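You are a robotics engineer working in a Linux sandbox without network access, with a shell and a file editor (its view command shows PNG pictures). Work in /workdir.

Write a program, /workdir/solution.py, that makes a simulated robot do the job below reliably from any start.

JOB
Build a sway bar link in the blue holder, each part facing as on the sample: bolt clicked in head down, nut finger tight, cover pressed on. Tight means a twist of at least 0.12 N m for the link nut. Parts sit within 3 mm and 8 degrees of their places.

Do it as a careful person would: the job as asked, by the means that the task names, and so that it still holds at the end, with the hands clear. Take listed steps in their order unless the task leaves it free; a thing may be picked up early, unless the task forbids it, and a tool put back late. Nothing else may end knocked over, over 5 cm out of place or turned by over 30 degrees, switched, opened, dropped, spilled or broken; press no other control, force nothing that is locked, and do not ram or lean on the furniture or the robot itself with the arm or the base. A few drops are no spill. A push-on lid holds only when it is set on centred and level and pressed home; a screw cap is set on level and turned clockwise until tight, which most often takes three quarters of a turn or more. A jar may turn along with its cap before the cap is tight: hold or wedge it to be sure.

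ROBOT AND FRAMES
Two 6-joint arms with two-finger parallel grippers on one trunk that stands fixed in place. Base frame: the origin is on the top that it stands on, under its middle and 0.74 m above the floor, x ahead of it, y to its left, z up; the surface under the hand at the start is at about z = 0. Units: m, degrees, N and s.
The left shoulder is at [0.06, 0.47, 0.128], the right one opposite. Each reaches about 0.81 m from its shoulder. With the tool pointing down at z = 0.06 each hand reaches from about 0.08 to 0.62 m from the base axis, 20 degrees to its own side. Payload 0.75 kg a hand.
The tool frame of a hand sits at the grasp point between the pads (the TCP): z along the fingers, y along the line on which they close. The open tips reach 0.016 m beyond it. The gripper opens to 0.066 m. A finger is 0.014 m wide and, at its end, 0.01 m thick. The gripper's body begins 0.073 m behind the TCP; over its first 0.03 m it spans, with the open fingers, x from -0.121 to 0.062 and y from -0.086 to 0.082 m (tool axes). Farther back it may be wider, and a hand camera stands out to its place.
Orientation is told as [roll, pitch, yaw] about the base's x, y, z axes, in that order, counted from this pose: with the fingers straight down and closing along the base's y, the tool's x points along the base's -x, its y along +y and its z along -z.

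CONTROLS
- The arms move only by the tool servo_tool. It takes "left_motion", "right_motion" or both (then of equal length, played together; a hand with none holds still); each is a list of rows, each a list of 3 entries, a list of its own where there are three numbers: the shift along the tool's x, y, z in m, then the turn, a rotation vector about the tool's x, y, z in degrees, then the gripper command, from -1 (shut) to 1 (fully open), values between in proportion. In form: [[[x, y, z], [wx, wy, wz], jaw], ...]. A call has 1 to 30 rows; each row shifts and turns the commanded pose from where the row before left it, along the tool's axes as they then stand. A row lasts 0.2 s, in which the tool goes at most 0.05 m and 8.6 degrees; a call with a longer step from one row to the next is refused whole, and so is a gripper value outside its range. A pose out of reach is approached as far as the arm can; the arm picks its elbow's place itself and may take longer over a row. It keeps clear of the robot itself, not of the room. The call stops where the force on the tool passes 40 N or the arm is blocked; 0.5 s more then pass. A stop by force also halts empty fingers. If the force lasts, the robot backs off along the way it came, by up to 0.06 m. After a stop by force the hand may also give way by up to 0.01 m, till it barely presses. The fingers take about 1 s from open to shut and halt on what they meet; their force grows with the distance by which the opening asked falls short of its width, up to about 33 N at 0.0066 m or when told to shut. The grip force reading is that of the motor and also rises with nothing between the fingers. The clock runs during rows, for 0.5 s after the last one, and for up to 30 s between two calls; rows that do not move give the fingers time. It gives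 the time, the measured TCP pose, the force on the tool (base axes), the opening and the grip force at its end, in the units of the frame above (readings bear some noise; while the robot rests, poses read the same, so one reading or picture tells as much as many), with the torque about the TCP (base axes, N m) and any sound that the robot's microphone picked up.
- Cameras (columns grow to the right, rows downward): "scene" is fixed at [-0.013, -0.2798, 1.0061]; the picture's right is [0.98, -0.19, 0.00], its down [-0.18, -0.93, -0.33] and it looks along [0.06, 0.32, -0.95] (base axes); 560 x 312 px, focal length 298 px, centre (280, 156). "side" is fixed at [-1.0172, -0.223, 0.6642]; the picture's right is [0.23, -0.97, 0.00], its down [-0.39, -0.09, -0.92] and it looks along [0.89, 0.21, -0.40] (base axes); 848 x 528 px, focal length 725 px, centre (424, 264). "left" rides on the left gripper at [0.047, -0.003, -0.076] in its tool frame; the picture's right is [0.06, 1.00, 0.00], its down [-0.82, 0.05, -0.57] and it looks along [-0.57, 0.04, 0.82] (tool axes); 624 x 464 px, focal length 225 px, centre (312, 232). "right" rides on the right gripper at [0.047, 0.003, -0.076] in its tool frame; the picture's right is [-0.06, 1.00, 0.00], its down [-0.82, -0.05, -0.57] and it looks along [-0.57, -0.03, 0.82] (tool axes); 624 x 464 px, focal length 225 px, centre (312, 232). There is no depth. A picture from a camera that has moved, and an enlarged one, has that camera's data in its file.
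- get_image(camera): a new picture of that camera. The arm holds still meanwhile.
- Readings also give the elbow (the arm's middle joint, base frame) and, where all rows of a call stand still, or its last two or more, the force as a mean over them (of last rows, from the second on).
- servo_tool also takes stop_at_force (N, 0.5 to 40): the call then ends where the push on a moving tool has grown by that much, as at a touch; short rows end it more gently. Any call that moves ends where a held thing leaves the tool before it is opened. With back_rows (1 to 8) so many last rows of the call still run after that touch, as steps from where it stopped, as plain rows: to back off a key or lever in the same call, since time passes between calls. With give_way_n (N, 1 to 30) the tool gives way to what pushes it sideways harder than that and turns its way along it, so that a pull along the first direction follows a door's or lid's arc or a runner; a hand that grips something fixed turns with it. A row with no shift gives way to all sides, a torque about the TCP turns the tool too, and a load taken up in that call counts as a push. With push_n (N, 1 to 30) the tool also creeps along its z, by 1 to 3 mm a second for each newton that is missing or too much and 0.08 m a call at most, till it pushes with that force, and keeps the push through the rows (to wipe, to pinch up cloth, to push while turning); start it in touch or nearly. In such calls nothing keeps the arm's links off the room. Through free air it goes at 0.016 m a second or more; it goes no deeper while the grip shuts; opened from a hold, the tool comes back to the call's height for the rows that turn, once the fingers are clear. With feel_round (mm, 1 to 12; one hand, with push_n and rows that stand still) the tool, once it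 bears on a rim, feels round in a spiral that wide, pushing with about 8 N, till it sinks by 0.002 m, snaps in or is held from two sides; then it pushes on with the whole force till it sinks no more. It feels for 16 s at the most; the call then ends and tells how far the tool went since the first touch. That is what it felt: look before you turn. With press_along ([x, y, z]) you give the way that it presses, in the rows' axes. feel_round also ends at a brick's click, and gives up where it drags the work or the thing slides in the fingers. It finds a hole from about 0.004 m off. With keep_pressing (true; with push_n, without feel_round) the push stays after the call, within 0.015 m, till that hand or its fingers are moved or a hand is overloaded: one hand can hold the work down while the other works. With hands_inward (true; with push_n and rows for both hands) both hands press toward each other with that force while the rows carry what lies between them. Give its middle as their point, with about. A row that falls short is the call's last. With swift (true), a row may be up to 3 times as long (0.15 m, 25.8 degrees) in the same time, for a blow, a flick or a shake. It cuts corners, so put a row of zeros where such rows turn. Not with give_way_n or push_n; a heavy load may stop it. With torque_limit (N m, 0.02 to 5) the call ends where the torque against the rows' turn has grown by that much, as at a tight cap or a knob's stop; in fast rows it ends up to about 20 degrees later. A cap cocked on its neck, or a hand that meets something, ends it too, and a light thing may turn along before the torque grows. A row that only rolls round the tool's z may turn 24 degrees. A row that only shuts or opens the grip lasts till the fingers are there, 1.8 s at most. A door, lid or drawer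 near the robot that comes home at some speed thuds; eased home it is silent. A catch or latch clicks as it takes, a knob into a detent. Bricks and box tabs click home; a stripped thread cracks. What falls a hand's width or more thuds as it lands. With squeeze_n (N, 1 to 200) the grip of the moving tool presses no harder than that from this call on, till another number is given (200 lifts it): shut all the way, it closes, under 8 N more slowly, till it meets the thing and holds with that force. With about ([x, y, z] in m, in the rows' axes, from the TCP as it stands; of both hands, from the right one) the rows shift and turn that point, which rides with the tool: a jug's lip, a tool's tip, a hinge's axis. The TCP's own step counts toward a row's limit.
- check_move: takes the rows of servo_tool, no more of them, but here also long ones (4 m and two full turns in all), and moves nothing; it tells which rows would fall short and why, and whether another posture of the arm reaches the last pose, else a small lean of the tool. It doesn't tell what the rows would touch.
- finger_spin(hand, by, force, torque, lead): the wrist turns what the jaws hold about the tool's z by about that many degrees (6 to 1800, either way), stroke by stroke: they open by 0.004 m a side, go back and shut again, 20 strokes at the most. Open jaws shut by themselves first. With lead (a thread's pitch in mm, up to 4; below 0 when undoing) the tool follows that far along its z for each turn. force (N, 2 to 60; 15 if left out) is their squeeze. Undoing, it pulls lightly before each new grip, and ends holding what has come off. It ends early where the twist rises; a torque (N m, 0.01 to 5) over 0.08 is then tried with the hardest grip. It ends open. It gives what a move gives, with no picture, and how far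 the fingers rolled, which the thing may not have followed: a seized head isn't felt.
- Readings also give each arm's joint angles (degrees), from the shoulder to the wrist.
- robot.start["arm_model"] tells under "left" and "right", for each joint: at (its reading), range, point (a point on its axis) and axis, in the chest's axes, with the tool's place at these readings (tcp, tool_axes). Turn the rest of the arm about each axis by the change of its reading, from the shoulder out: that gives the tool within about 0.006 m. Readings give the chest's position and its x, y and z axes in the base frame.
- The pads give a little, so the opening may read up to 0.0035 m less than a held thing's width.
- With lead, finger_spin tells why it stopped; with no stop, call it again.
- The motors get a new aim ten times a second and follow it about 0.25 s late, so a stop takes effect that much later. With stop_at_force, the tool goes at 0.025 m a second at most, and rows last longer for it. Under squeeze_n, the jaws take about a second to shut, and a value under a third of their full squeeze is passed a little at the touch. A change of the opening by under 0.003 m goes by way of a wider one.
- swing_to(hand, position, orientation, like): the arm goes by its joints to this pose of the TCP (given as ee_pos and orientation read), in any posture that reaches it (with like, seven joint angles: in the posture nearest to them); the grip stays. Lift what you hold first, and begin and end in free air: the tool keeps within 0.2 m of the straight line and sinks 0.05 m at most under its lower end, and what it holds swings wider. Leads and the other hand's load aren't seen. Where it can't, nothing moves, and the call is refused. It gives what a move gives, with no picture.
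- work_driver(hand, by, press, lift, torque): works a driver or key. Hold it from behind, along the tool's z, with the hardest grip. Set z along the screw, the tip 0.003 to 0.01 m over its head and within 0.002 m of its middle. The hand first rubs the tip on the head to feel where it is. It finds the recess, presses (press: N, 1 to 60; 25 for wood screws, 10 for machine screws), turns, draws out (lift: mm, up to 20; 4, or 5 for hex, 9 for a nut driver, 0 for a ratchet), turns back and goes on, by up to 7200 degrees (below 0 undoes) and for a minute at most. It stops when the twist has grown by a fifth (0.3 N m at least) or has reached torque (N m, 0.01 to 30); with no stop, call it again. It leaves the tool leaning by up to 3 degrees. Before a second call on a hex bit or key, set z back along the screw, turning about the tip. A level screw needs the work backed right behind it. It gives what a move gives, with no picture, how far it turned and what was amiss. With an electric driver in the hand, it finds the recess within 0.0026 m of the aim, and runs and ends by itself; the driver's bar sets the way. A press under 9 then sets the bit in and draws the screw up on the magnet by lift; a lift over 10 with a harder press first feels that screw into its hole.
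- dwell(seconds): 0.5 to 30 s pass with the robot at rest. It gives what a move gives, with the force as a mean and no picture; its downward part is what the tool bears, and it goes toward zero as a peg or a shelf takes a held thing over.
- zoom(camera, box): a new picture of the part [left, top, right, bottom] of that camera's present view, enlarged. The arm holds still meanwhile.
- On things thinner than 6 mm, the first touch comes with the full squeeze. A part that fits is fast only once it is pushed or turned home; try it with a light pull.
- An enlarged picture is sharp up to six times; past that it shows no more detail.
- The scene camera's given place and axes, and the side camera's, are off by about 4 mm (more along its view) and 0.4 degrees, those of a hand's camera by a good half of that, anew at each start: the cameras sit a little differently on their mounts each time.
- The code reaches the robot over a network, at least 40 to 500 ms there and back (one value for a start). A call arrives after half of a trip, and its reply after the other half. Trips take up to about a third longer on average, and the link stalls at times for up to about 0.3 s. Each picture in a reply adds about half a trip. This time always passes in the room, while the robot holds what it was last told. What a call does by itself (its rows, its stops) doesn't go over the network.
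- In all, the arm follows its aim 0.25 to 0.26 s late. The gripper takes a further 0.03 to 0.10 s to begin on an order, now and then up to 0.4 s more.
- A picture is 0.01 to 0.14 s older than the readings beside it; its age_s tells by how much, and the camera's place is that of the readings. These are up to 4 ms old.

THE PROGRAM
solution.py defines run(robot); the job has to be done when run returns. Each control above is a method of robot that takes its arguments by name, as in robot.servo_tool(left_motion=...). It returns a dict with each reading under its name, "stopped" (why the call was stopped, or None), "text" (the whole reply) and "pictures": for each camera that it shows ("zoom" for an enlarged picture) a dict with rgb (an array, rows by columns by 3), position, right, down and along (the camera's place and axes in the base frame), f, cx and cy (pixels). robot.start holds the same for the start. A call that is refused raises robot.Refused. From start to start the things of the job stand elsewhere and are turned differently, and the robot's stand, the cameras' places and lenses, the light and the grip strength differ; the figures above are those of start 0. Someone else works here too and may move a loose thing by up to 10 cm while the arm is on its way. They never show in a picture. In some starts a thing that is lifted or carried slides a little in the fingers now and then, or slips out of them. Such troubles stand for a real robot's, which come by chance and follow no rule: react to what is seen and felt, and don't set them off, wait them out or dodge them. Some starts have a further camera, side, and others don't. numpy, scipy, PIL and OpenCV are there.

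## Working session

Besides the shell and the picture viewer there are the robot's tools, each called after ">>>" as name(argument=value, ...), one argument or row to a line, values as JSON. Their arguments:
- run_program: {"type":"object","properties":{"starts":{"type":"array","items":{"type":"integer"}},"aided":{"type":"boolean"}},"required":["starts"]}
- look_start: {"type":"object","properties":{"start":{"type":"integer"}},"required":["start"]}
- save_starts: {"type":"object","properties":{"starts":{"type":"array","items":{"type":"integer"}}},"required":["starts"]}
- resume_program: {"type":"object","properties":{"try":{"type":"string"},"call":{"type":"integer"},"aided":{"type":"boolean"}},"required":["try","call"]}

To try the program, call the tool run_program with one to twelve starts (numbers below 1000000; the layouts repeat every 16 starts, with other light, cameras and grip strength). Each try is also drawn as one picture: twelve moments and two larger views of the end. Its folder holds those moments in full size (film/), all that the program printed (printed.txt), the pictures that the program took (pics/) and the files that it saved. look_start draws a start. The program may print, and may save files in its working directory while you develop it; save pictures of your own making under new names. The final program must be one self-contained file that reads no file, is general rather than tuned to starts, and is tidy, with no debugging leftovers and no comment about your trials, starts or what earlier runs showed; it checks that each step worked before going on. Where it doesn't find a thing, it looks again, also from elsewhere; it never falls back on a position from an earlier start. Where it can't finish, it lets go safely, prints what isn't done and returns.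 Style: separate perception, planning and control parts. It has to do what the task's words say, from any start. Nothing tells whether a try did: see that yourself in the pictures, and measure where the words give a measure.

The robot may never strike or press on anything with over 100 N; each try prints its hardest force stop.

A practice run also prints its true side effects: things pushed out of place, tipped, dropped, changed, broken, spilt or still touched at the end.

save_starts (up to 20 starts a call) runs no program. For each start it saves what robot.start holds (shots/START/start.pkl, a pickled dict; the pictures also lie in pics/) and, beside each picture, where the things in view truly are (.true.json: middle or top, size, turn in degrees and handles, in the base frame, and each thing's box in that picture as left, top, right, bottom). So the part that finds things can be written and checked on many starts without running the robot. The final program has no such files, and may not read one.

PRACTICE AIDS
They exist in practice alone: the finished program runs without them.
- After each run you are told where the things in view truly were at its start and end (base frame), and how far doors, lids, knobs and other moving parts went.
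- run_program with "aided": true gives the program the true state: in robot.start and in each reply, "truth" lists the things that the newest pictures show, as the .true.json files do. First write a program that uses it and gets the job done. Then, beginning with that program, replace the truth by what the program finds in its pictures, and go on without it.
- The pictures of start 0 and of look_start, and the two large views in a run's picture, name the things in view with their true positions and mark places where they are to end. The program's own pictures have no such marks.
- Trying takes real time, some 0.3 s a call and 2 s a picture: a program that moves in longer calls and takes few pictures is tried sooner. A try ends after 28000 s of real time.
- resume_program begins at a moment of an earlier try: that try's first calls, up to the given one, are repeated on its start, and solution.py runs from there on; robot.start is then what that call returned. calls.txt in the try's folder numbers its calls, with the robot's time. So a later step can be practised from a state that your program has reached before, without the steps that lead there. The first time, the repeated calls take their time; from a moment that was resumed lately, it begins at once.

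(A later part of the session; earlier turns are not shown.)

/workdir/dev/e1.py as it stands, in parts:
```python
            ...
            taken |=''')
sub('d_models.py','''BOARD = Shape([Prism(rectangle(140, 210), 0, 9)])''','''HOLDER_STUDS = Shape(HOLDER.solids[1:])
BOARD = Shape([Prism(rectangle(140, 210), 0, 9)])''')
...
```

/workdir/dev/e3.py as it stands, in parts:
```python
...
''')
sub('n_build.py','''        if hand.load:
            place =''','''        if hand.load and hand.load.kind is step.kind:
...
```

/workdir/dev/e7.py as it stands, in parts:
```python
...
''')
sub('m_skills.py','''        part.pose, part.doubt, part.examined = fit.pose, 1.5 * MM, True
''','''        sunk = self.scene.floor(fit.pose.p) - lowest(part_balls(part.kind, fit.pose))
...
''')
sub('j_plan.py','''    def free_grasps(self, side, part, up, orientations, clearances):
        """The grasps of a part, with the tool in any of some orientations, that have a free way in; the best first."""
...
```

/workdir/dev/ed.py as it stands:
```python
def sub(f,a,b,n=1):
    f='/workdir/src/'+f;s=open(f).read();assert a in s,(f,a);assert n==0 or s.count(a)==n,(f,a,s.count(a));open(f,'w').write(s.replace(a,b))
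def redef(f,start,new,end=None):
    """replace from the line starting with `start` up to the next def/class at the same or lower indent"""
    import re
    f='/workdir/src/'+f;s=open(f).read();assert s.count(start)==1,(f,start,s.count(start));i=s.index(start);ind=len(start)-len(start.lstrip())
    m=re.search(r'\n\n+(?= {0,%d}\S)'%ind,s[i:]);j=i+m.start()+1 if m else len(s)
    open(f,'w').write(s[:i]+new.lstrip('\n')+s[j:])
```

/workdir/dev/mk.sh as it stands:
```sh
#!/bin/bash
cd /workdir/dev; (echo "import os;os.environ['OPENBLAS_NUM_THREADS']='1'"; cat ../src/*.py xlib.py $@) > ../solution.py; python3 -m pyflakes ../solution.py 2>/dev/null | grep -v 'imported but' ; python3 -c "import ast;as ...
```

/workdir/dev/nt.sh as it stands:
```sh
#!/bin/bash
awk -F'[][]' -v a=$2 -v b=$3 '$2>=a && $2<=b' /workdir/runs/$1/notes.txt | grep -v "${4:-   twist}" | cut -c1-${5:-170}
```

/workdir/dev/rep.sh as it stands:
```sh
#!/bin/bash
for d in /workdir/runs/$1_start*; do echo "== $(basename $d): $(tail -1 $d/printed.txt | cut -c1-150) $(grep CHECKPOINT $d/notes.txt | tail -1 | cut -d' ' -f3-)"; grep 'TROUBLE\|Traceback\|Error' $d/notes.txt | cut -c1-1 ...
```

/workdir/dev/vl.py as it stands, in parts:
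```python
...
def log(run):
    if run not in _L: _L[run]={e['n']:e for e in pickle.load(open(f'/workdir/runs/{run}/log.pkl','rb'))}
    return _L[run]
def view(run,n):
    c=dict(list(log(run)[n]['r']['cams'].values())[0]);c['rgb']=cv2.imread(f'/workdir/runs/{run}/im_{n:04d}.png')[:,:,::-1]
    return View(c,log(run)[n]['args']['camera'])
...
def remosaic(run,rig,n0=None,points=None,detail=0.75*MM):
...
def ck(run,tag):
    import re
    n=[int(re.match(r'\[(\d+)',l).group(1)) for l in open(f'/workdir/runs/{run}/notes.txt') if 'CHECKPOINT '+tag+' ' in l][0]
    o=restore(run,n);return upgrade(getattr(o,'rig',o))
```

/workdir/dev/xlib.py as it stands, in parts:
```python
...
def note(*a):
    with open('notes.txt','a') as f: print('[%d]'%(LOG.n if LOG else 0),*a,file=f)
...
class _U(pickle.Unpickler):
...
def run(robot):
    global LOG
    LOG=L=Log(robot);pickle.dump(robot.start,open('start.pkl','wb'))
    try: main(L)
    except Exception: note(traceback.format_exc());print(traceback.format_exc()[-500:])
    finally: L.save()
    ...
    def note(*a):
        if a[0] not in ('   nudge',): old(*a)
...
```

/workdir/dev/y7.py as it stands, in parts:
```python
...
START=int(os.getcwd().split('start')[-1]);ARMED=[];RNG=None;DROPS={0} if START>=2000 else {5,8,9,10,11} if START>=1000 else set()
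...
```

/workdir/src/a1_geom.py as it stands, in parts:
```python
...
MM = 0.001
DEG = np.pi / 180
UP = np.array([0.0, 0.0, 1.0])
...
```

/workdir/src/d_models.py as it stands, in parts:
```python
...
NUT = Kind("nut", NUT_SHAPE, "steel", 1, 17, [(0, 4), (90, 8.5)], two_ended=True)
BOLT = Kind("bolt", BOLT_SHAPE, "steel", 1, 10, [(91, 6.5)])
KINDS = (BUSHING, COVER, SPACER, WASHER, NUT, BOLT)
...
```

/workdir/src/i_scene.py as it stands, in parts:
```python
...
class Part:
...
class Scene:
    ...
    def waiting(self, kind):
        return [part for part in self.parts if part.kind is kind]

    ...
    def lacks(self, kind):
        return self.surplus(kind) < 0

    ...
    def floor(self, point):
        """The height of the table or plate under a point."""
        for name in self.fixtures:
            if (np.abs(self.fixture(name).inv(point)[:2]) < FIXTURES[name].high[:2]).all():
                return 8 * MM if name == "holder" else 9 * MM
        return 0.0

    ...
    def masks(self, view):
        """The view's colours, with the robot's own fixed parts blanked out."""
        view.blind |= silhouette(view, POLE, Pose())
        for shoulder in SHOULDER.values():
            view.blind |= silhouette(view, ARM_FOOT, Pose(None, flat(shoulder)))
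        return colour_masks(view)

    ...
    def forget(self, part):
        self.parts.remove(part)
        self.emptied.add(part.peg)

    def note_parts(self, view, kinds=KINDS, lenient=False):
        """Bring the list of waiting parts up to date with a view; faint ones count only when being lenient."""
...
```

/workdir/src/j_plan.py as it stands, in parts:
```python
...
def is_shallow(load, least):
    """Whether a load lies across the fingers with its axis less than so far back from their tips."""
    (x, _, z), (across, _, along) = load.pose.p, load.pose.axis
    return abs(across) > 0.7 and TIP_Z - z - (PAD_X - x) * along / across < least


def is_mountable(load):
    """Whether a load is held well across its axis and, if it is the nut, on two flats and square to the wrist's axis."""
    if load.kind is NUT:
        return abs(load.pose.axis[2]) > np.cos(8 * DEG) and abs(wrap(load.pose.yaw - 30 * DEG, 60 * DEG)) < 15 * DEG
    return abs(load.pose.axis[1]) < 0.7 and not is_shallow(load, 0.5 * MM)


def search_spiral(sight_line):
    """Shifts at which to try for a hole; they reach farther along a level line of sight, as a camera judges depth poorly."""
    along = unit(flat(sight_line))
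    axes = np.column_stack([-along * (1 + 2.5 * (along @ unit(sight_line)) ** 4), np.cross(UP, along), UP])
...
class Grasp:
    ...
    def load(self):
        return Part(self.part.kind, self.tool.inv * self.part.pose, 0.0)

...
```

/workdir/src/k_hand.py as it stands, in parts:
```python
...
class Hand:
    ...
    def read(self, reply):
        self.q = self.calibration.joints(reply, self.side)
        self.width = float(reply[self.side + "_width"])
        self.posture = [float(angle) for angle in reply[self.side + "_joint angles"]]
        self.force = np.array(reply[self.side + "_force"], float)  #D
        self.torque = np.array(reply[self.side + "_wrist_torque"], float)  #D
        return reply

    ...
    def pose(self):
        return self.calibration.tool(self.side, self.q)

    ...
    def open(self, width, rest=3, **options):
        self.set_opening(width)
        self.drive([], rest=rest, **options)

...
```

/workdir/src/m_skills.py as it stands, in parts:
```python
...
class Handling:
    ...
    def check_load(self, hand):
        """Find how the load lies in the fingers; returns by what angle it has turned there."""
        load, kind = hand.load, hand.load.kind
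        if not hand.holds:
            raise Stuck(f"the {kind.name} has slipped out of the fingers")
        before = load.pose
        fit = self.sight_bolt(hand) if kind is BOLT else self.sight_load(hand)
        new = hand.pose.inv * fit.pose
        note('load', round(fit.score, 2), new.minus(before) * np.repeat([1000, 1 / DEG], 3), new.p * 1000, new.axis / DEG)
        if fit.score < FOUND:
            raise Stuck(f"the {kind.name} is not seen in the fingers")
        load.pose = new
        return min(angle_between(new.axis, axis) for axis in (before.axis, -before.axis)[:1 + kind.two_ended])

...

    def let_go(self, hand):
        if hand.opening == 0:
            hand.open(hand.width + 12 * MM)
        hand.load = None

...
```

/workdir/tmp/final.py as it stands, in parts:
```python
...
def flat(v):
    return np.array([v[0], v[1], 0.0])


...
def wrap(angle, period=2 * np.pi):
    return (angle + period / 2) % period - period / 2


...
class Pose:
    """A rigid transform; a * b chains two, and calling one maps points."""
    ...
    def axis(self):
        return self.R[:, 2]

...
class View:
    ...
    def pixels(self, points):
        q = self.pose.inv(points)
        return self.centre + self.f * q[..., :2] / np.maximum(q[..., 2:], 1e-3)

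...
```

>>> run_program(
  starts=[191,180,220,2001,2002,2005,2008],
)

```text
start 191: the program ran to its end; ended at 1444 s after 956 calls; force stops 0; side effects: none; picture: runs/060_start191/film.png
truly, at the start (base frame, m): dished washer middle [0.183, 0.255, 0.023], turned -94.0 degrees; red bushing middle [0.0, 0.246, 0.01], turned 46.0 degrees; red bushing middle [-0.019, -0.099, 0.029], turned -91.0 degrees; dished washer middle [0.11, -0.165, 0.018], turned -91.0 degrees; black spacer middle [0.05, 0.343, 0.008], turned 85.0 degrees; dished washer middle [0.046, -0.099, 0.023], turned -91.0 degrees; red bushing middle [0.264, -0.066, 0.01], turned -160.0 degrees; red bushing middle [0.248, 0.25, 0.029], turned -94.0 degrees; dished washer middle [0.124, 0.325, 0.018], turned -94.0 degrees; long link bolt middle [0.253, 0.315, 0.091], turned -94.0 degrees; link nut middle [-0.02, -0.164, 0.023], turned -91.0 degrees; yellow nut cover middle [-0.02, -0.27, 0.009], turned 90.0 degrees; sample link middle [0.34, -0.04, 0.094], turned -90.0 degrees; sample sign middle [0.34, -0.165, 0.023], turned -90.0 degrees; grease tube middle [0.54, 0.41, 0.075], turned -96.0 degrees; nut board middle [0.046, -0.134, 0.013], turned -91.0 degrees
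truly, at the end (base frame, m): dished washer middle [0.12, 0.05, 0.132], turned -119.0 degrees; red bushing middle [0.12, 0.05, 0.141], turned 68.0 degrees; red bushing middle [0.12, 0.05, 0.062], turned -61.0 degrees; dished washer middle [0.12, 0.051, 0.07], turned -86.0 degrees; black spacer middle [0.121, 0.05, 0.101], turned 7.0 degrees; dished washer middle [0.12, 0.05, 0.032], turned -73.0 degrees; red bushing middle [0.12, 0.05, 0.041], turned 147.0 degrees; red bushing middle [0.12, 0.05, 0.161], turned -134.0 degrees; dished washer middle [0.12, 0.05, 0.17], turned -110.0 degrees; long link bolt middle [0.12, 0.05, 0.104], turned -151.0 degrees; link nut middle [0.12, 0.05, 0.178], turned 170.0 degrees; yellow nut cover middle [0.12, 0.05, 0.183], turned 56.0 degrees; washer fluid jug middle [0.54, -0.42, 0.135], turned -82.0 degrees; bolt board middle [0.187, 0.289, 0.017], turned -94.0 degrees; grease tube middle [0.54, 0.41, 0.075], turned -96.0 degrees; sample sign middle [0.34, -0.165, 0.023], turned -90.0 degrees
The link is built: bolt clicked in, nut tight, cover pressed on.

start 180: the program ran to its end; ended at 1443 s after 877 calls; force stops 0; side effects: none; picture: runs/060_start180/film.png
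truly, at the start (base frame, m): dished washer middle [0.18, -0.207, 0.023], turned 80.0 degrees; red bushing middle [-0.032, -0.18, 0.01], turned 134.0 degrees; red bushing middle [0.154, 0.136, 0.029], turned 95.0 degrees; dished washer middle [0.019, 0.19, 0.018], turned 95.0 degrees; black spacer middle [0.272, -0.338, 0.028], turned -66.0 degrees; dished washer middle [0.089, 0.13, 0.023], turned 95.0 degrees; red bushing middle [0.098, 0.289, 0.01], turned -42.0 degrees; red bushing middle [0.116, -0.196, 0.029], turned 80.0 degrees; dished washer middle [0.233, -0.283, 0.018], turned 80.0 degrees; long link bolt middle [0.105, -0.26, 0.091], turned 80.0 degrees; link nut middle [0.148, 0.2, 0.023], turned 95.0 degrees; yellow nut cover middle [0.104, -0.034, 0.017], turned 93.0 degrees; bolt board middle [0.174, -0.242, 0.017], turned 80.0 degrees; nut board middle [0.086, 0.165, 0.013], turned 95.0 degrees
truly, at the end (base frame, m): dished washer middle [0.131, 0.0, 0.132], turned 78.0 degrees; red bushing middle [0.13, 0.0, 0.041], turned 109.0 degrees; red bushing middle [0.13, 0.001, 0.062], turned 100.0 degrees; dished washer middle [0.131, 0.001, 0.07], turned 107.0 degrees; black spacer middle [0.13, 0.0, 0.101], turned -10.0 degrees; dished washer middle [0.131, 0.0, 0.033], turned 67.0 degrees; red bushing middle [0.13, 0.0, 0.141], turned -34.0 degrees; red bushing middle [0.13, 0.0, 0.162], turned 76.0 degrees; dished washer middle [0.13, 0.0, 0.17], turned 105.0 degrees; long link bolt middle [0.13, 0.0, 0.104], turned 91.0 degrees; link nut middle [0.13, 0.0, 0.178], turned 37.0 degrees; yellow nut cover middle [0.13, 0.0, 0.183], turned 119.0 degrees; bolt board middle [0.174, -0.242, 0.017], turned 80.0 degrees
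Trying again: a bushing is not where it was seen.
The link is built: bolt clicked in, nut tight, cover pressed on.

start 220: the program ran to its end; ended at 1234 s after 748 calls; force stops 0; side effects: none; picture: runs/060_start220/film.png
truly, at the start (base frame, m): dished washer middle [0.073, 0.175, 0.023], turned -70.0 degrees; red bushing middle [0.258, 0.123, 0.01], turned -98.0 degrees; red bushing middle [0.077, -0.154, 0.029], turned -76.0 degrees; dished washer middle [0.219, -0.187, 0.018], turned -76.0 degrees; black spacer middle [0.056, 0.061, 0.008], turned 74.0 degrees; dished washer middle [0.14, -0.139, 0.023], turned -76.0 degrees; red bushing middle [0.189, -0.185, 0.023], turned -99.0 degrees; red bushing middle [0.135, 0.197, 0.029], turned -70.0 degrees; dished washer middle [-0.01, 0.215, 0.018], turned -70.0 degrees; long link bolt middle [0.113, 0.258, 0.091], turned -70.0 degrees; link nut middle [0.093, -0.218, 0.023], turned -76.0 degrees; yellow nut cover middle [0.329, 0.107, 0.009], turned 10.0 degrees; sample link middle [0.34, -0.04, 0.094], turned -90.0 degrees; sample sign middle [0.34, -0.165, 0.023], turned -90.0 degrees; nut board middle [0.149, -0.173, 0.013], turned -76.0 degrees; grease tube middle [0.54, 0.41, 0.075], turned -96.0 degrees
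truly, at the end (base frame, m): dished washer middle [0.12, 0.05, 0.032], turned -77.0 degrees; red bushing middle [0.12, 0.05, 0.141], turned -129.0 degrees; red bushing middle [0.12, 0.05, 0.161], turned -84.0 degrees; dished washer middle [0.12, 0.05, 0.17], turned -68.0 degrees; black spacer middle [0.12, 0.05, 0.101], turned -127.0 degrees; dished washer middle [0.12, 0.05, 0.132], turned -51.0 degrees; red bushing middle [0.12, 0.05, 0.041], turned 169.0 degrees; red bushing middle [0.119, 0.05, 0.062], turned -83.0 degrees; dished washer middle [0.12, 0.051, 0.07], turned -53.0 degrees; long link bolt middle [0.12, 0.05, 0.104], turned -90.0 degrees; link nut middle [0.12, 0.05, 0.178], turned -109.0 degrees; yellow nut cover middle [0.12, 0.05, 0.183], turned -18.0 degrees; washer fluid jug middle [0.54, -0.42, 0.135], turned -82.0 degrees; grease tube middle [0.54, 0.41, 0.075], turned -96.0 degrees; sample sign middle [0.34, -0.165, 0.023], turned -90.0 degrees; nut board middle [0.149, -0.173, 0.013], turned -76.0 degrees
The link is built: bolt clicked in, nut tight, cover pressed on.

start 2001: the program ran to its end; ended at 440 s after 227 calls; force stops 0; side effects: none; picture: runs/060_start2001/film.png
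truly, at the start (base frame, m): dished washer middle [0.177, -0.175, 0.023], turned 97.0 degrees; red bushing middle [-0.013, -0.219, 0.01], turned -97.0 degrees; red bushing middle [0.151, 0.164, 0.029], turned 92.0 degrees; dished washer middle [0.018, 0.223, 0.018], turned 92.0 degrees; black spacer middle [0.151, -0.088, 0.028], turned 28.0 degrees; dished washer middle [0.086, 0.161, 0.023], turned 92.0 degrees; red bushing middle [0.008, 0.307, 0.01], turned 73.0 degrees; red bushing middle [0.112, -0.183, 0.029], turned 97.0 degrees; dished washer middle [0.249, -0.231, 0.018], turned 97.0 degrees; long link bolt middle [0.121, -0.248, 0.091], turned 97.0 degrees; link nut middle [0.148, 0.229, 0.023], turned 92.0 degrees; yellow nut cover middle [0.222, 0.051, 0.009], turned 139.0 degrees; bolt board middle [0.181, -0.21, 0.017], turned 97.0 degrees; nut board middle [0.084, 0.196, 0.013], turned 92.0 degrees; sample link middle [-0.09, 0.09, 0.094], turned 90.0 degrees
truly, at the end (base frame, m): dished washer middle [0.177, -0.175, 0.023], turned 97.0 degrees; red bushing middle [-0.013, -0.219, 0.01], turned -97.0 degrees; red bushing middle [0.151, 0.164, 0.029], turned 92.0 degrees; dished washer middle [0.018, 0.223, 0.018], turned 92.0 degrees; black spacer middle [0.151, -0.088, 0.028], turned 28.0 degrees; dished washer middle [0.086, 0.161, 0.023], turned 92.0 degrees; red bushing middle [0.008, 0.307, 0.01], turned 73.0 degrees; red bushing middle [0.112, -0.184, 0.029], turned 97.0 degrees; dished washer middle [0.249, -0.231, 0.018], turned 97.0 degrees; long link bolt middle [0.13, 0.0, 0.104], turned -90.0 degrees; link nut middle [0.148, 0.229, 0.023], turned 92.0 degrees; yellow nut cover middle [0.222, 0.051, 0.009], turned 139.0 degrees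; bolt board middle [0.181, -0.21, 0.017], turned 97.0 degrees; sample link middle [-0.09, 0.09, 0.094], turned 90.0 degrees; nut board middle [0.084, 0.196, 0.013], turned 92.0 degrees; sample sign middle [-0.09, 0.215, 0.023], turned 90.0 degrees
Trying again: the bolt has slipped out of the fingers.
Trying again: a bolt is not where it was seen.
Trying again: the right arm finds no free way.
Trying again: the bolt is not seen in the fingers.
Trying again: a bolt is not where it was seen.
un
    try: main(L)
         ~~~~^^^
  File "solution.py", line 2912, in main
    job.build()
    ~~~~~~~~~^^
  File "solution.py", line 2894, in build
    self.persist(self.work, 10)
    ~~~~~~~~~~~~^^^^^^^^^^^^^^^
  File "solution.py", line 2873, in persist
    return action(failures)
  File "solution.py", line 3000, in work
    if START>=2000 and self.done: raise RuntimeError('bolt test over')
                                  ^^^^^^^^^^^^^^^^^^^^^^^^^^^^^^^^^^^^
RuntimeError: bolt test over

start 2002: the program ran to its end; ended at 549 s after 479 calls; force stops 0; side effects: none; picture: runs/060_start2002/film.png
truly, at the start (base frame, m): dished washer middle [0.22, 0.199, 0.023], turned -91.0 degrees; red bushing middle [0.158, 0.321, 0.013], turned -36.0 degrees; red bushing middle [0.025, -0.16, 0.029], turned -89.0 degrees; dished washer middle [0.157, -0.222, 0.018], turned -89.0 degrees; black spacer middle [0.201, 0.361, 0.028], turned -152.0 degrees; dished washer middle [0.09, -0.158, 0.023], turned -89.0 degrees; red bushing middle [0.252, 0.042, 0.01], turned 127.0 degrees; red bushing middle [0.285, 0.198, 0.029], turned -91.0 degrees; dished washer middle [0.156, 0.266, 0.018], turned -91.0 degrees; long link bolt middle [0.286, 0.263, 0.091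], turned -91.0 degrees; link nut middle [0.027, -0.225, 0.023], turned -89.0 degrees; yellow nut cover middle [0.149, 0.029, 0.017], turned -130.0 degrees; sample link middle [0.34, -0.04, 0.094], turned -90.0 degrees; sample sign middle [0.34, -0.165, 0.023], turned -90.0 degrees; grease tube middle [0.54, 0.41, 0.075], turned -96.0 degrees; bolt board middle [0.221, 0.234, 0.017], turned -91.0 degrees
truly, at the end (base frame, m): dished washer middle [0.22, 0.199, 0.023], turned -91.0 degrees; red bushing middle [0.158, 0.321, 0.013], turned -36.0 degrees; red bushing middle [0.025, -0.16, 0.029], turned -89.0 degrees; dished washer middle [0.157, -0.222, 0.018], turned -89.0 degrees; black spacer middle [0.201, 0.361, 0.028], turned -152.0 degrees; dished washer middle [0.09, -0.158, 0.023], turned -89.0 degrees; red bushing middle [0.252, 0.042, 0.01], turned 127.0 degrees; red bushing middle [0.285, 0.198, 0.029], turned -91.0 degrees; dished washer middle [0.156, 0.266, 0.018], turned -91.0 degrees; long link bolt middle [0.271, 0.245, 0.091], turned -93.0 degrees; link nut middle [0.027, -0.225, 0.023], turned -89.0 degrees; yellow nut cover middle [0.023, 0.163, 0.009], turned 173.0 degrees; washer fluid jug middle [0.54, -0.42, 0.135], turned -82.0 degrees; grease tube middle [0.54, 0.41, 0.075], turned -96.0 degrees; bolt board middle [0.221, 0.234, 0.017], turned -91.0 degrees; sample sign middle [0.34, -0.165, 0.023], turned -90.0 degrees
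Trying again: the bolt has slipped out of the fingers.
Trying again: no bolt is found.
Trying again: no bolt is found.
Trying again: no bolt is found.
Trying again: no bolt is found.
Trying again: no bolt is found.
Trying again: no bolt is found.
Trying again: no bolt is found.
Trying again: no bolt is found.
Stopped, because no bolt is found. Not done: bolt, washer, bushing, bushing, washer, spacer, washer, bushing, bushing, washer, nut, cover

start 2005: the program ran to its end; ended at 273 s after 172 calls; force stops 0; side effects: none; picture: runs/060_start2005/film.png
truly, at the start (base frame, m): dished washer middle [0.157, 0.109, 0.023], turned -105.0 degrees; red bushing middle [0.14, 0.189, 0.023], turned -177.0 degrees; red bushing middle [0.082, -0.226, 0.029], turned -126.0 degrees; dished washer middle [0.149, -0.355, 0.018], turned -126.0 degrees; black spacer middle [0.2, -0.063, 0.008], turned 179.0 degrees; dished washer middle [0.135, -0.264, 0.023], turned -126.0 degrees; red bushing middle [0.211, -0.313, 0.019], turned -92.0 degrees; red bushing middle [0.219, 0.092, 0.029], turned -105.0 degrees; dished washer middle [0.111, 0.189, 0.018], turned -105.0 degrees; long link bolt middle [0.237, 0.154, 0.091], turned -105.0 degrees; link nut middle [0.044, -0.278, 0.023], turned -126.0 degrees; yellow nut cover middle [0.246, -0.066, 0.009], turned 59.0 degrees; sample link middle [0.34, -0.14, 0.094], turned -90.0 degrees; bolt board middle [0.166, 0.143, 0.017], turned -105.0 degrees; sample sign middle [0.34, -0.265, 0.023], turned -90.0 degrees; washer fluid jug middle [0.54, -0.52, 0.135], turned -82.0 degrees
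truly, at the end (base frame, m): dished washer middle [0.157, 0.109, 0.023], turned -105.0 degrees; red bushing middle [0.14, 0.189, 0.023], turned -177.0 degrees; red bushing middle [0.082, -0.226, 0.029], turned -126.0 degrees; dished washer middle [0.149, -0.355, 0.018], turned -126.0 degrees; black spacer middle [0.2, -0.063, 0.008], turned 179.0 degrees; dished washer middle [0.135, -0.264, 0.023], turned -126.0 degrees; red bushing middle [0.211, -0.313, 0.019], turned -92.0 degrees; red bushing middle [0.219, 0.091, 0.029], turned -105.0 degrees; dished washer middle [0.111, 0.189, 0.018], turned -105.0 degrees; long link bolt middle [-0.017, -0.14, 0.082], turned 81.0 degrees; link nut middle [0.044, -0.278, 0.023], turned -126.0 degrees; yellow nut cover middle [0.246, -0.066, 0.009], turned 59.0 degrees; washer fluid jug middle [0.54, -0.52, 0.135], turned -82.0 degrees; sample sign middle [0.34, -0.265, 0.023], turned -90.0 degrees; nut board middle [0.114, -0.292, 0.013], turned -126.0 degrees; grease tube middle [0.54, 0.31, 0.075], turned -96.0 degrees
Trying again: the bolt has slipped out of the fingers.
Trying again: the bolt is not seen in the fingers.
Trying again: the bolt is not seen in the fingers.
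Trying again: the bolt is not seen in the fingers.
Trying again: the bolt is not seen in the fingers.
Trying again: the bolt is not seen in the fingers.
Trying again: the bolt is not seen in the fingers.
Trying again: the bolt is not seen in the fingers.
Trying again: the bolt is not seen in the fingers.
Stopped, because the bolt is not seen in the fingers. Not done: bolt, washer, bushing, bushing, washer, spacer, washer, bushing, bushing, washer, nut, cover

start 2008: the program ran to its end; ended at 539 s after 464 calls; force stops 0; side effects: none; picture: runs/060_start2008/film.png
truly, at the start (base frame, m): dished washer middle [0.047, 0.209, 0.023], turned -96.0 degrees; red bushing middle [0.216, -0.016, 0.01], turned 173.0 degrees; red bushing middle [0.047, -0.157, 0.029], turned -81.0 degrees; dished washer middle [0.185, -0.201, 0.018], turned -81.0 degrees; black spacer middle [0.282, 0.077, 0.028], turned 33.0 degrees; dished washer middle [0.111, -0.147, 0.023], turned -81.0 degrees; red bushing middle [0.159, 0.124, 0.01], turned 114.0 degrees; red bushing middle [0.112, 0.202, 0.029], turned -96.0 degrees; dished washer middle [-0.011, 0.28, 0.018], turned -96.0 degrees; long link bolt middle [0.119, 0.266, 0.091], turned -96.0 degrees; link nut middle [0.057, -0.221, 0.023], turned -81.0 degrees; yellow nut cover middle [0.289, -0.134, 0.009], turned 140.0 degrees; washer fluid jug middle [0.54, -0.42, 0.135], turned -82.0 degrees; sample sign middle [0.34, -0.165, 0.023], turned -90.0 degrees; grease tube middle [0.54, 0.41, 0.075], turned -96.0 degrees; bolt board middle [0.051, 0.243, 0.017], turned -96.0 degrees
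truly, at the end (base frame, m): dished washer middle [0.047, 0.209, 0.023], turned -96.0 degrees; red bushing middle [0.216, -0.016, 0.01], turned 173.0 degrees; red bushing middle [0.047, -0.157, 0.029], turned -81.0 degrees; dished washer middle [0.185, -0.201, 0.018], turned -81.0 degrees; black spacer middle [0.282, 0.077, 0.028], turned 33.0 degrees; dished washer middle [0.111, -0.147, 0.023], turned -81.0 degrees; red bushing middle [0.159, 0.124, 0.01], turned 114.0 degrees; red bushing middle [0.112, 0.202, 0.029], turned -96.0 degrees; dished washer middle [-0.011, 0.28, 0.018], turned -96.0 degrees; long link bolt middle [0.12, 0.145, 0.082], turned -101.0 degrees; link nut middle [0.057, -0.221, 0.023], turned -81.0 degrees; yellow nut cover middle [0.289, -0.134, 0.009], turned 140.0 degrees; washer fluid jug middle [0.54, -0.42, 0.135], turned -82.0 degrees; grease tube middle [0.54, 0.41, 0.075], turned -96.0 degrees; sample sign middle [0.34, -0.165, 0.023], turned -90.0 degrees; bolt board middle [0.051, 0.243, 0.017], turned -96.0 degrees
Trying again: the bolt has slipped out of the fingers.
Trying again: no bolt is found.
Trying again: no bolt is found.
Trying again: no bolt is found.
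Trying again: no bolt is found.
Trying again: no bolt is found.
Trying again: no bolt is found.
Trying again: no bolt is found.
Trying again: no bolt is found.
Stopped, because no bolt is found. Not done: bolt, washer, bushing, bushing, washer, spacer, washer, bushing, bushing, washer, nut, cover
```

```bash
cd /workdir/dev; ./rep.sh 060 12
```

```text
== 060_start180: The link is built: bolt clicked in, nut tight, cover pressed on. held cover t=1410
[374] a bushing is not where it was seen
== 060_start191: The link is built: bolt clicked in, nut tight, cover pressed on. held cover t=1392
== 060_start2001:  step 1 t=440
[65] the bolt has slipped out of the fingers
[102] a bolt is not where it was seen
[138] the right arm finds no free way
[169] the bolt is not seen in the fingers
[179] a bolt is not where it was seen
[227] Traceback (most recent call last):
    if START>=2000 and self.done: raise RuntimeError('bolt test over')
RuntimeError: bolt test over
== 060_start2002: Stopped, because no bolt is found. Not done: bolt, washer, bushing, bushing, washer, spacer, washer, bushing, bushing, washer, nut, cover step 0 t=143
[79] the bolt has slipped out of the fingers
[124] no bolt is found
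[168] no bolt is found
[212] no bolt is found
[256] no bolt is found
[300] no bolt is found
[344] no bolt is found
[388] no bolt is found
[432] no bolt is found
[476] no bolt is found
== 060_start2005: Stopped, because the bolt is not seen in the fingers. Not done: bolt, washer, bushing, bushing, washer, spacer, washer, bushing, bushing, washer, nut, held bolt t=241
[61] the bolt has slipped out of the fingers
[100] the bolt is not seen in the fingers
[109] the bolt is not seen in the fingers
[116] the bolt is not seen in the fingers
[124] the bolt is not seen in the fingers
[131] the bolt is not seen in the fingers
[139] the bolt is not seen in the fingers
[146] the bolt is not seen in the fingers
[154] the bolt is not seen in the fingers
[162] the bolt is not seen in the fingers
== 060_start2008: Stopped, because no bolt is found. Not done: bolt, washer, bushing, bushing, washer, spacer, washer, bushing, bushing, washer, nut, cover step 0 t=109
[65] the bolt has slipped out of the fingers
[110] no bolt is found
[154] no bolt is found
[198] no bolt is found
[242] no bolt is found
[286] no bolt is found
[330] no bolt is found
[374] no bolt is found
[417] no bolt is found
[461] no bolt is found
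== 060_start220: The link is built: bolt clicked in, nut tight, cover pressed on. held cover t=1202
```

```bash
cd /workdir/dev; ./nt.sh 060_start2005 60 118 'seen spacer\|seen bush\|seen cov\|sample' 190; ./nt.sh 060_start2001 100 200 'seen spacer\|seen bush\|seen cov\|sample\|settled' 190
```

```text
[61] TROUBLE the bolt has slipped out of the fingers
[74]    seen bolt [211.39 207.19   6.86] [ 0.01  1.   -0.03] 0.56 0.74
[76] examined bolt [211.39 207.19   6.86] [ 0.01  1.   -0.03] -> [211.4  203.73  10.96] [ 0.02  1.   -0.06] [(0.53, 93), (0.38, 91), (0.39, 87)]
[88] TAKE bolt None left cost 3.4 clearance 7 bite 2.0 axis [-0.01 -0.62 -0.79]
[90] refit bolt 0.4 [-2.37 -0.01 -0.41  0.21  0.07  0.16] [209.04 203.72  10.55]
[92] refit bolt 0.32 [1.03 0.62 0.8  0.17 0.18 0.42] [210.07 204.34  11.34]
[92] settled 0 [0.28 0.61 0.05] 0.75 [-0.13 -0.24  0.13] drift [0. 0. 0. 0. 0. 0.] [-0.15 -0.19  0.04 -0.11 -0.12 -0.08]
[95] settled 2 [-0.23 -0.55  0.62] 0.59 [-0.12 -0.11  0.01] drift [ 0.   -0.08  0.    0.28  0.01 -0.24] [-0.21 -0.18  0.04 -0.27 -0.16 -0.03]
[96] gripped 8.2 [-0.17  0.25  0.61]
[98]    end 0.47 [-22.63   0.08  -2.91]
[100] load 0.0 [ 0.6  -0.89 -1.75 24.68  0.64 17.07] [35.26 -0.89 36.43] [-47.39   0.79 -32.2 ]
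[100] TROUBLE the bolt is not seen in the fingers
[101] OFFER left cost 2.1 [-64.07  31.15  73.77 -55.43  82.41 103.87]
[101] CHECKPOINT held bolt t=182
[105] settled 1 [ 0.5  -0.39 -0.89] 0.58 [0.13 0.33 0.19] drift [ 0.   -0.02  0.    0.    0.    0.  ] [-0.02  0.05 -0.38 -0.38  0.27 -0.06]
[106] fixture left holder doubt 0.9 score 0.00 False 2.20160238380736 [-0.56  0.52  1.48 -0.22 -1.05  0.1 ]
[107]    end 0.47 [-20.38  -0.52  -1.45]
[109] load 0.0 [ 2.85 -1.49 -0.29 24.68  0.64 17.07] [37.51 -1.49 37.89] [-47.39   0.79 -32.2 ]
[109] TROUBLE the bolt is not seen in the fingers
[110] OFFER left cost 2.1 [-64.07  31.15  73.77 -55.43  82.41 103.87]
[110] CHECKPOINT held bolt t=198
[112] settled 0 [0.5  0.12 0.71] 0.58 [0.17 0.02 0.17] drift [0. 0. 0. 0. 0. 0.] [-0.02  0.11 -0.38 -0.38  0.27 -0.23]
[113] fixture left holder doubt 0.9 score 0.00 False 2.20160238380736 [-0.56  0.52  1.48 -0.22 -1.05  0.1 ]
[114]    end 0.46 [-20.47  -0.4   -1.38]
[116] load 0.0 [ 2.76 -1.37 -0.22 24.68  0.64 17.07] [37.42 -1.37 37.96] [-47.39   0.79 -32.2 ]
[116] TROUBLE the bolt is not seen in the fingers
[117] OFFER left cost 2.1 [-64.07  31.15  73.77 -55.43  82.41 103.87]
[117] CHECKPOINT held bolt t=204
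[100]    seen bolt [ 88.16 -54.6    6.75] [-0.41  0.89  0.19] 0.3 0.61
[102] examined bolt [ 88.16 -54.6    6.75] [-0.41  0.89  0.19] -> [ 88.   -49.55   9.1 ] [-0.42  0.89  0.18] [(0.17, 80), (0.14, 79), (0.13, 89), (0.08, 90)]
[102] TROUBLE a bolt is not where it was seen
[114] search ['bolt'] -0.02 0.17
[119]    seen bolt [57.75 -2.5   6.45] [ 0.43 -0.89 -0.13] 0.21 0.36
[119] search ['bolt'] 0.2 0.3
[124] search ['bolt'] 0.22 0.08
[129] search ['bolt'] 0.22 -0.1
[136]    seen bolt [ 85.15 -53.07   6.17] [ 0.52 -0.86 -0.01] 0.56 0.72
[138] examined bolt [ 85.15 -53.07   6.17] [ 0.52 -0.86 -0.01] -> [ 86.1  -51.81   8.82] [ 0.52 -0.85 -0.01] [(0.44, 90), (0.08, 94), (0.08, 94)]
[138] TAKE bolt None right cost 5.2 clearance 4 bite 4.0 axis [-0.26  0.43 -0.86]
[138] TROUBLE the right arm finds no free way
[152] examined bolt [ 86.1  -51.81   8.82] [ 0.52 -0.85 -0.01] -> [ 84.72 -54.18   8.37] [ 0.53 -0.85  0.05] [(0.38, 87), (0.13, 90), (0.11, 91)]
[152] TAKE bolt None right cost 4.9 clearance 4 bite 8.0 axis [-0.24  0.39 -0.89]
[156] refit bolt 0.65 [ 0.95  6.39 -7.35  0.04 -1.11 -0.87] [ 85.67 -47.79   4.02]
[158] refit bolt 0.6 [-0.49  0.49 -0.28  0.26  0.28  0.08] [ 85.18 -47.3    3.74]
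[162] BLOCKED 3 [-2.43 -2.33 -6.87] drift [ 0.09  1.08  0.   -0.19  0.11  0.01] [ 0.29  1.5   0.17  0.3  -0.25 -0.29]
[163] UNSETTLED [-2.21 -2.56 -6.9 ] [-1.19 -1.28  0.82] drift [ 0.04  0.54  0.   -0.1   0.06  0.  ] [ 0.25  0.96  0.17  0.4  -0.31 -0.3 ]
[164] gripped 8.7 [-4.87 -3.61  5.13]
[167]    end 0.5 [-31.7   -0.34 -11.38]
[169] load 0.0 [ -2.48  -0.19 -10.42  25.6    1.11  15.65] [28.4  -0.19 24.5 ] [-49.2   -0.13 -29.37]
[169] TROUBLE the bolt is not seen in the fingers
[170] SET DOWN [246.09 -34.94 127.34] axis [ 0.81 -0.3  -0.5 ] tilt 1.9121549083358111
[174] set [-2.72 -0.34 -6.42] [ -0.3 -16.4  -1.9]
[175] HEARD heard: thud
[179] examined bolt [257.28 -40.34  76.71] [-0.02  0.02  1.  ] -> [227.49 -31.62   2.46] [ 0.96 -0.25 -0.14] [(0.26, 98), (0.21, 90), (0.07, 2), (0.07, 2), (0.07, 3)]
[179] TROUBLE a bolt is not where it was seen
[191]    seen bolt [230.01 -36.68   6.49] [ 0.95 -0.31 -0.05] 0.44 0.64
[193] examined bolt [230.01 -36.68   6.49] [ 0.95 -0.31 -0.05] -> [231.02 -38.17  11.78] [ 0.95 -0.29 -0.11] [(0.57, 96), (0.51, 99), (0.36, 88), (0.32, 94), (0.28, 101)]
[193] TAKE bolt None right cost 1.8 clearance 7 bite 3.8 axis [-0.56  0.17 -0.81]
[195] refit bolt 0.5 [-3.02  1.69  2.01 -0.51 -1.2  -1.17] [228.   -36.48  14.18]
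[197] refit bolt 0.53 [ 0.23 -0.21 -1.59 -0.34 -0.94 -0.01] [228.24 -36.69  12.59]
```

```bash
cd /workdir/dev; cat > e8.py <<'E'
from ed import *
sub('d_models.py','[(91, 6.5)])','[(0, 82), (91, 6.5)])')
redef('j_plan.py','def is_mountable(load):','''
def is_mountable(load):
    """Whether a load is held well across its axis; the nut on two flats and square to the wrist's axis, and the bolt
    with its head in the camera's view."""
    if load.kind is NUT:
        return abs(load.pose.axis[2]) > np.cos(8 * DEG) and abs(wrap(load.pose.yaw - 30 * DEG, 60 * DEG)) < 15 * DEG
    if load.kind is BOLT and load.pose(-BOLT.half * UP)[0] > 65 * MM:
        return False
    return abs(load.pose.axis[1]) < 0.7 and not is_shallow(load, 0.5 * MM)
''')
sub('m_skills.py','''    def let_go(self, hand):
''','''    def lose(self, hand):
        """Give up a load that has slipped out; the bolt is expected to stand on its head below the hand."""
        if hand.load and hand.load.kind is BOLT and self.scene.lacks(BOLT):
            place = flat(hand.pose(hand.load.pose.p))
            self.scene.parts.append(Part(BOLT, Pose(None, place + (self.scene.floor(place) + BOLT.half) * UP), 6 * MM))
        self.let_go(hand)

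    def let_go(self, hand):
''')
sub('n_build.py','''        if not hand.holds:
            self.handling.let_go(hand)
''','''        if not hand.holds:
            self.handling.lose(hand)
''')
E
python3 e8.py; cat > t18.py <<'E'
from vl import *
for run,n1,true in (('060_start2002',79,(0.271,0.245,0.091)),('060_start2008',65,(0.12,0.145,0.082))):
    rig=ck(run,'step 0');S=rig.scene;L=log(run);S.forget(S.waiting(BOLT)[0])
    n0=min(n for n,e in L.items() if n>n1 and e['fn']=='get_image' and e['args']['camera']=='scene')
    v=remosaic(run,rig,n0);S.note_parts(v,[BOLT]);print(run,[(p.pose.p,p.pose.axis) for p in S.waiting(BOLT)])
    m=S.masks(v);u=v.pixels(np.array(true)).astype(int)
    c=v.rgb[u[1]-100:u[1]+100,u[0]-100:u[0]+100];k=m['steel'][u[1]-100:u[1]+100,u[0]-100:u[0]+100]
    a=cv2.resize(np.hstack([c[:,:,::-1],np.dstack([k*255]*3).astype(np.uint8)]),None,fx=2,fy=2)
    A=a if run.endswith('2') else np.vstack([A,a])
cv2.imwrite('/workdir/tmp/a.png',A)
E
python3 t18.py
```

```text
060_start2002 []
   seen bolt [137.12 193.54  15.49] [ 0.31  0.94 -0.18] 0.34 0.19
060_start2008 []
```

View /workdir/tmp/a.png

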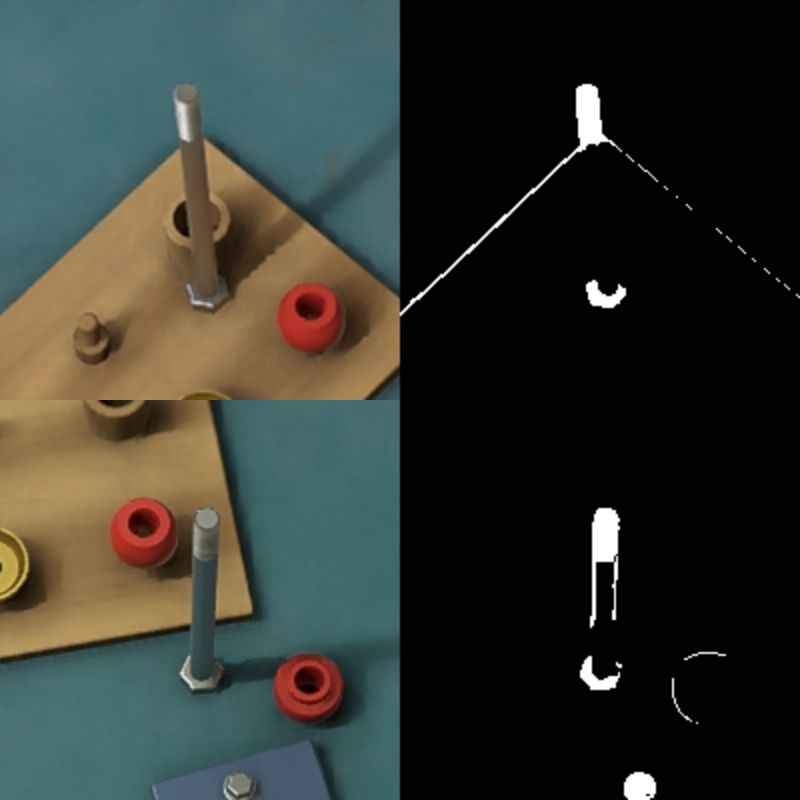

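```bash
cd /workdir/dev; python3 - <<'E'
from ed import *
sub('d_models.py','[(0, 82), (91, 6.5)])','[(91, 6.5)])')
s=open('y7.py').read()
s=s.replace("if START>=2000 and self.done: raise RuntimeError('bolt test over')","if START>=2000 and (self.done or failures>4): print('bolt test over');raise KeyError()")
open('y7.py','w').write(s)
s=open('xlib.py').read()
s=s.replace("    except Exception: note(","    except KeyError as e: note(traceback.format_exc());print('KeyError',e)\n    except Exception: note(")
open('xlib.py','w').write(s)
E
./mk.sh y7.py
```

```text
(no output)
```

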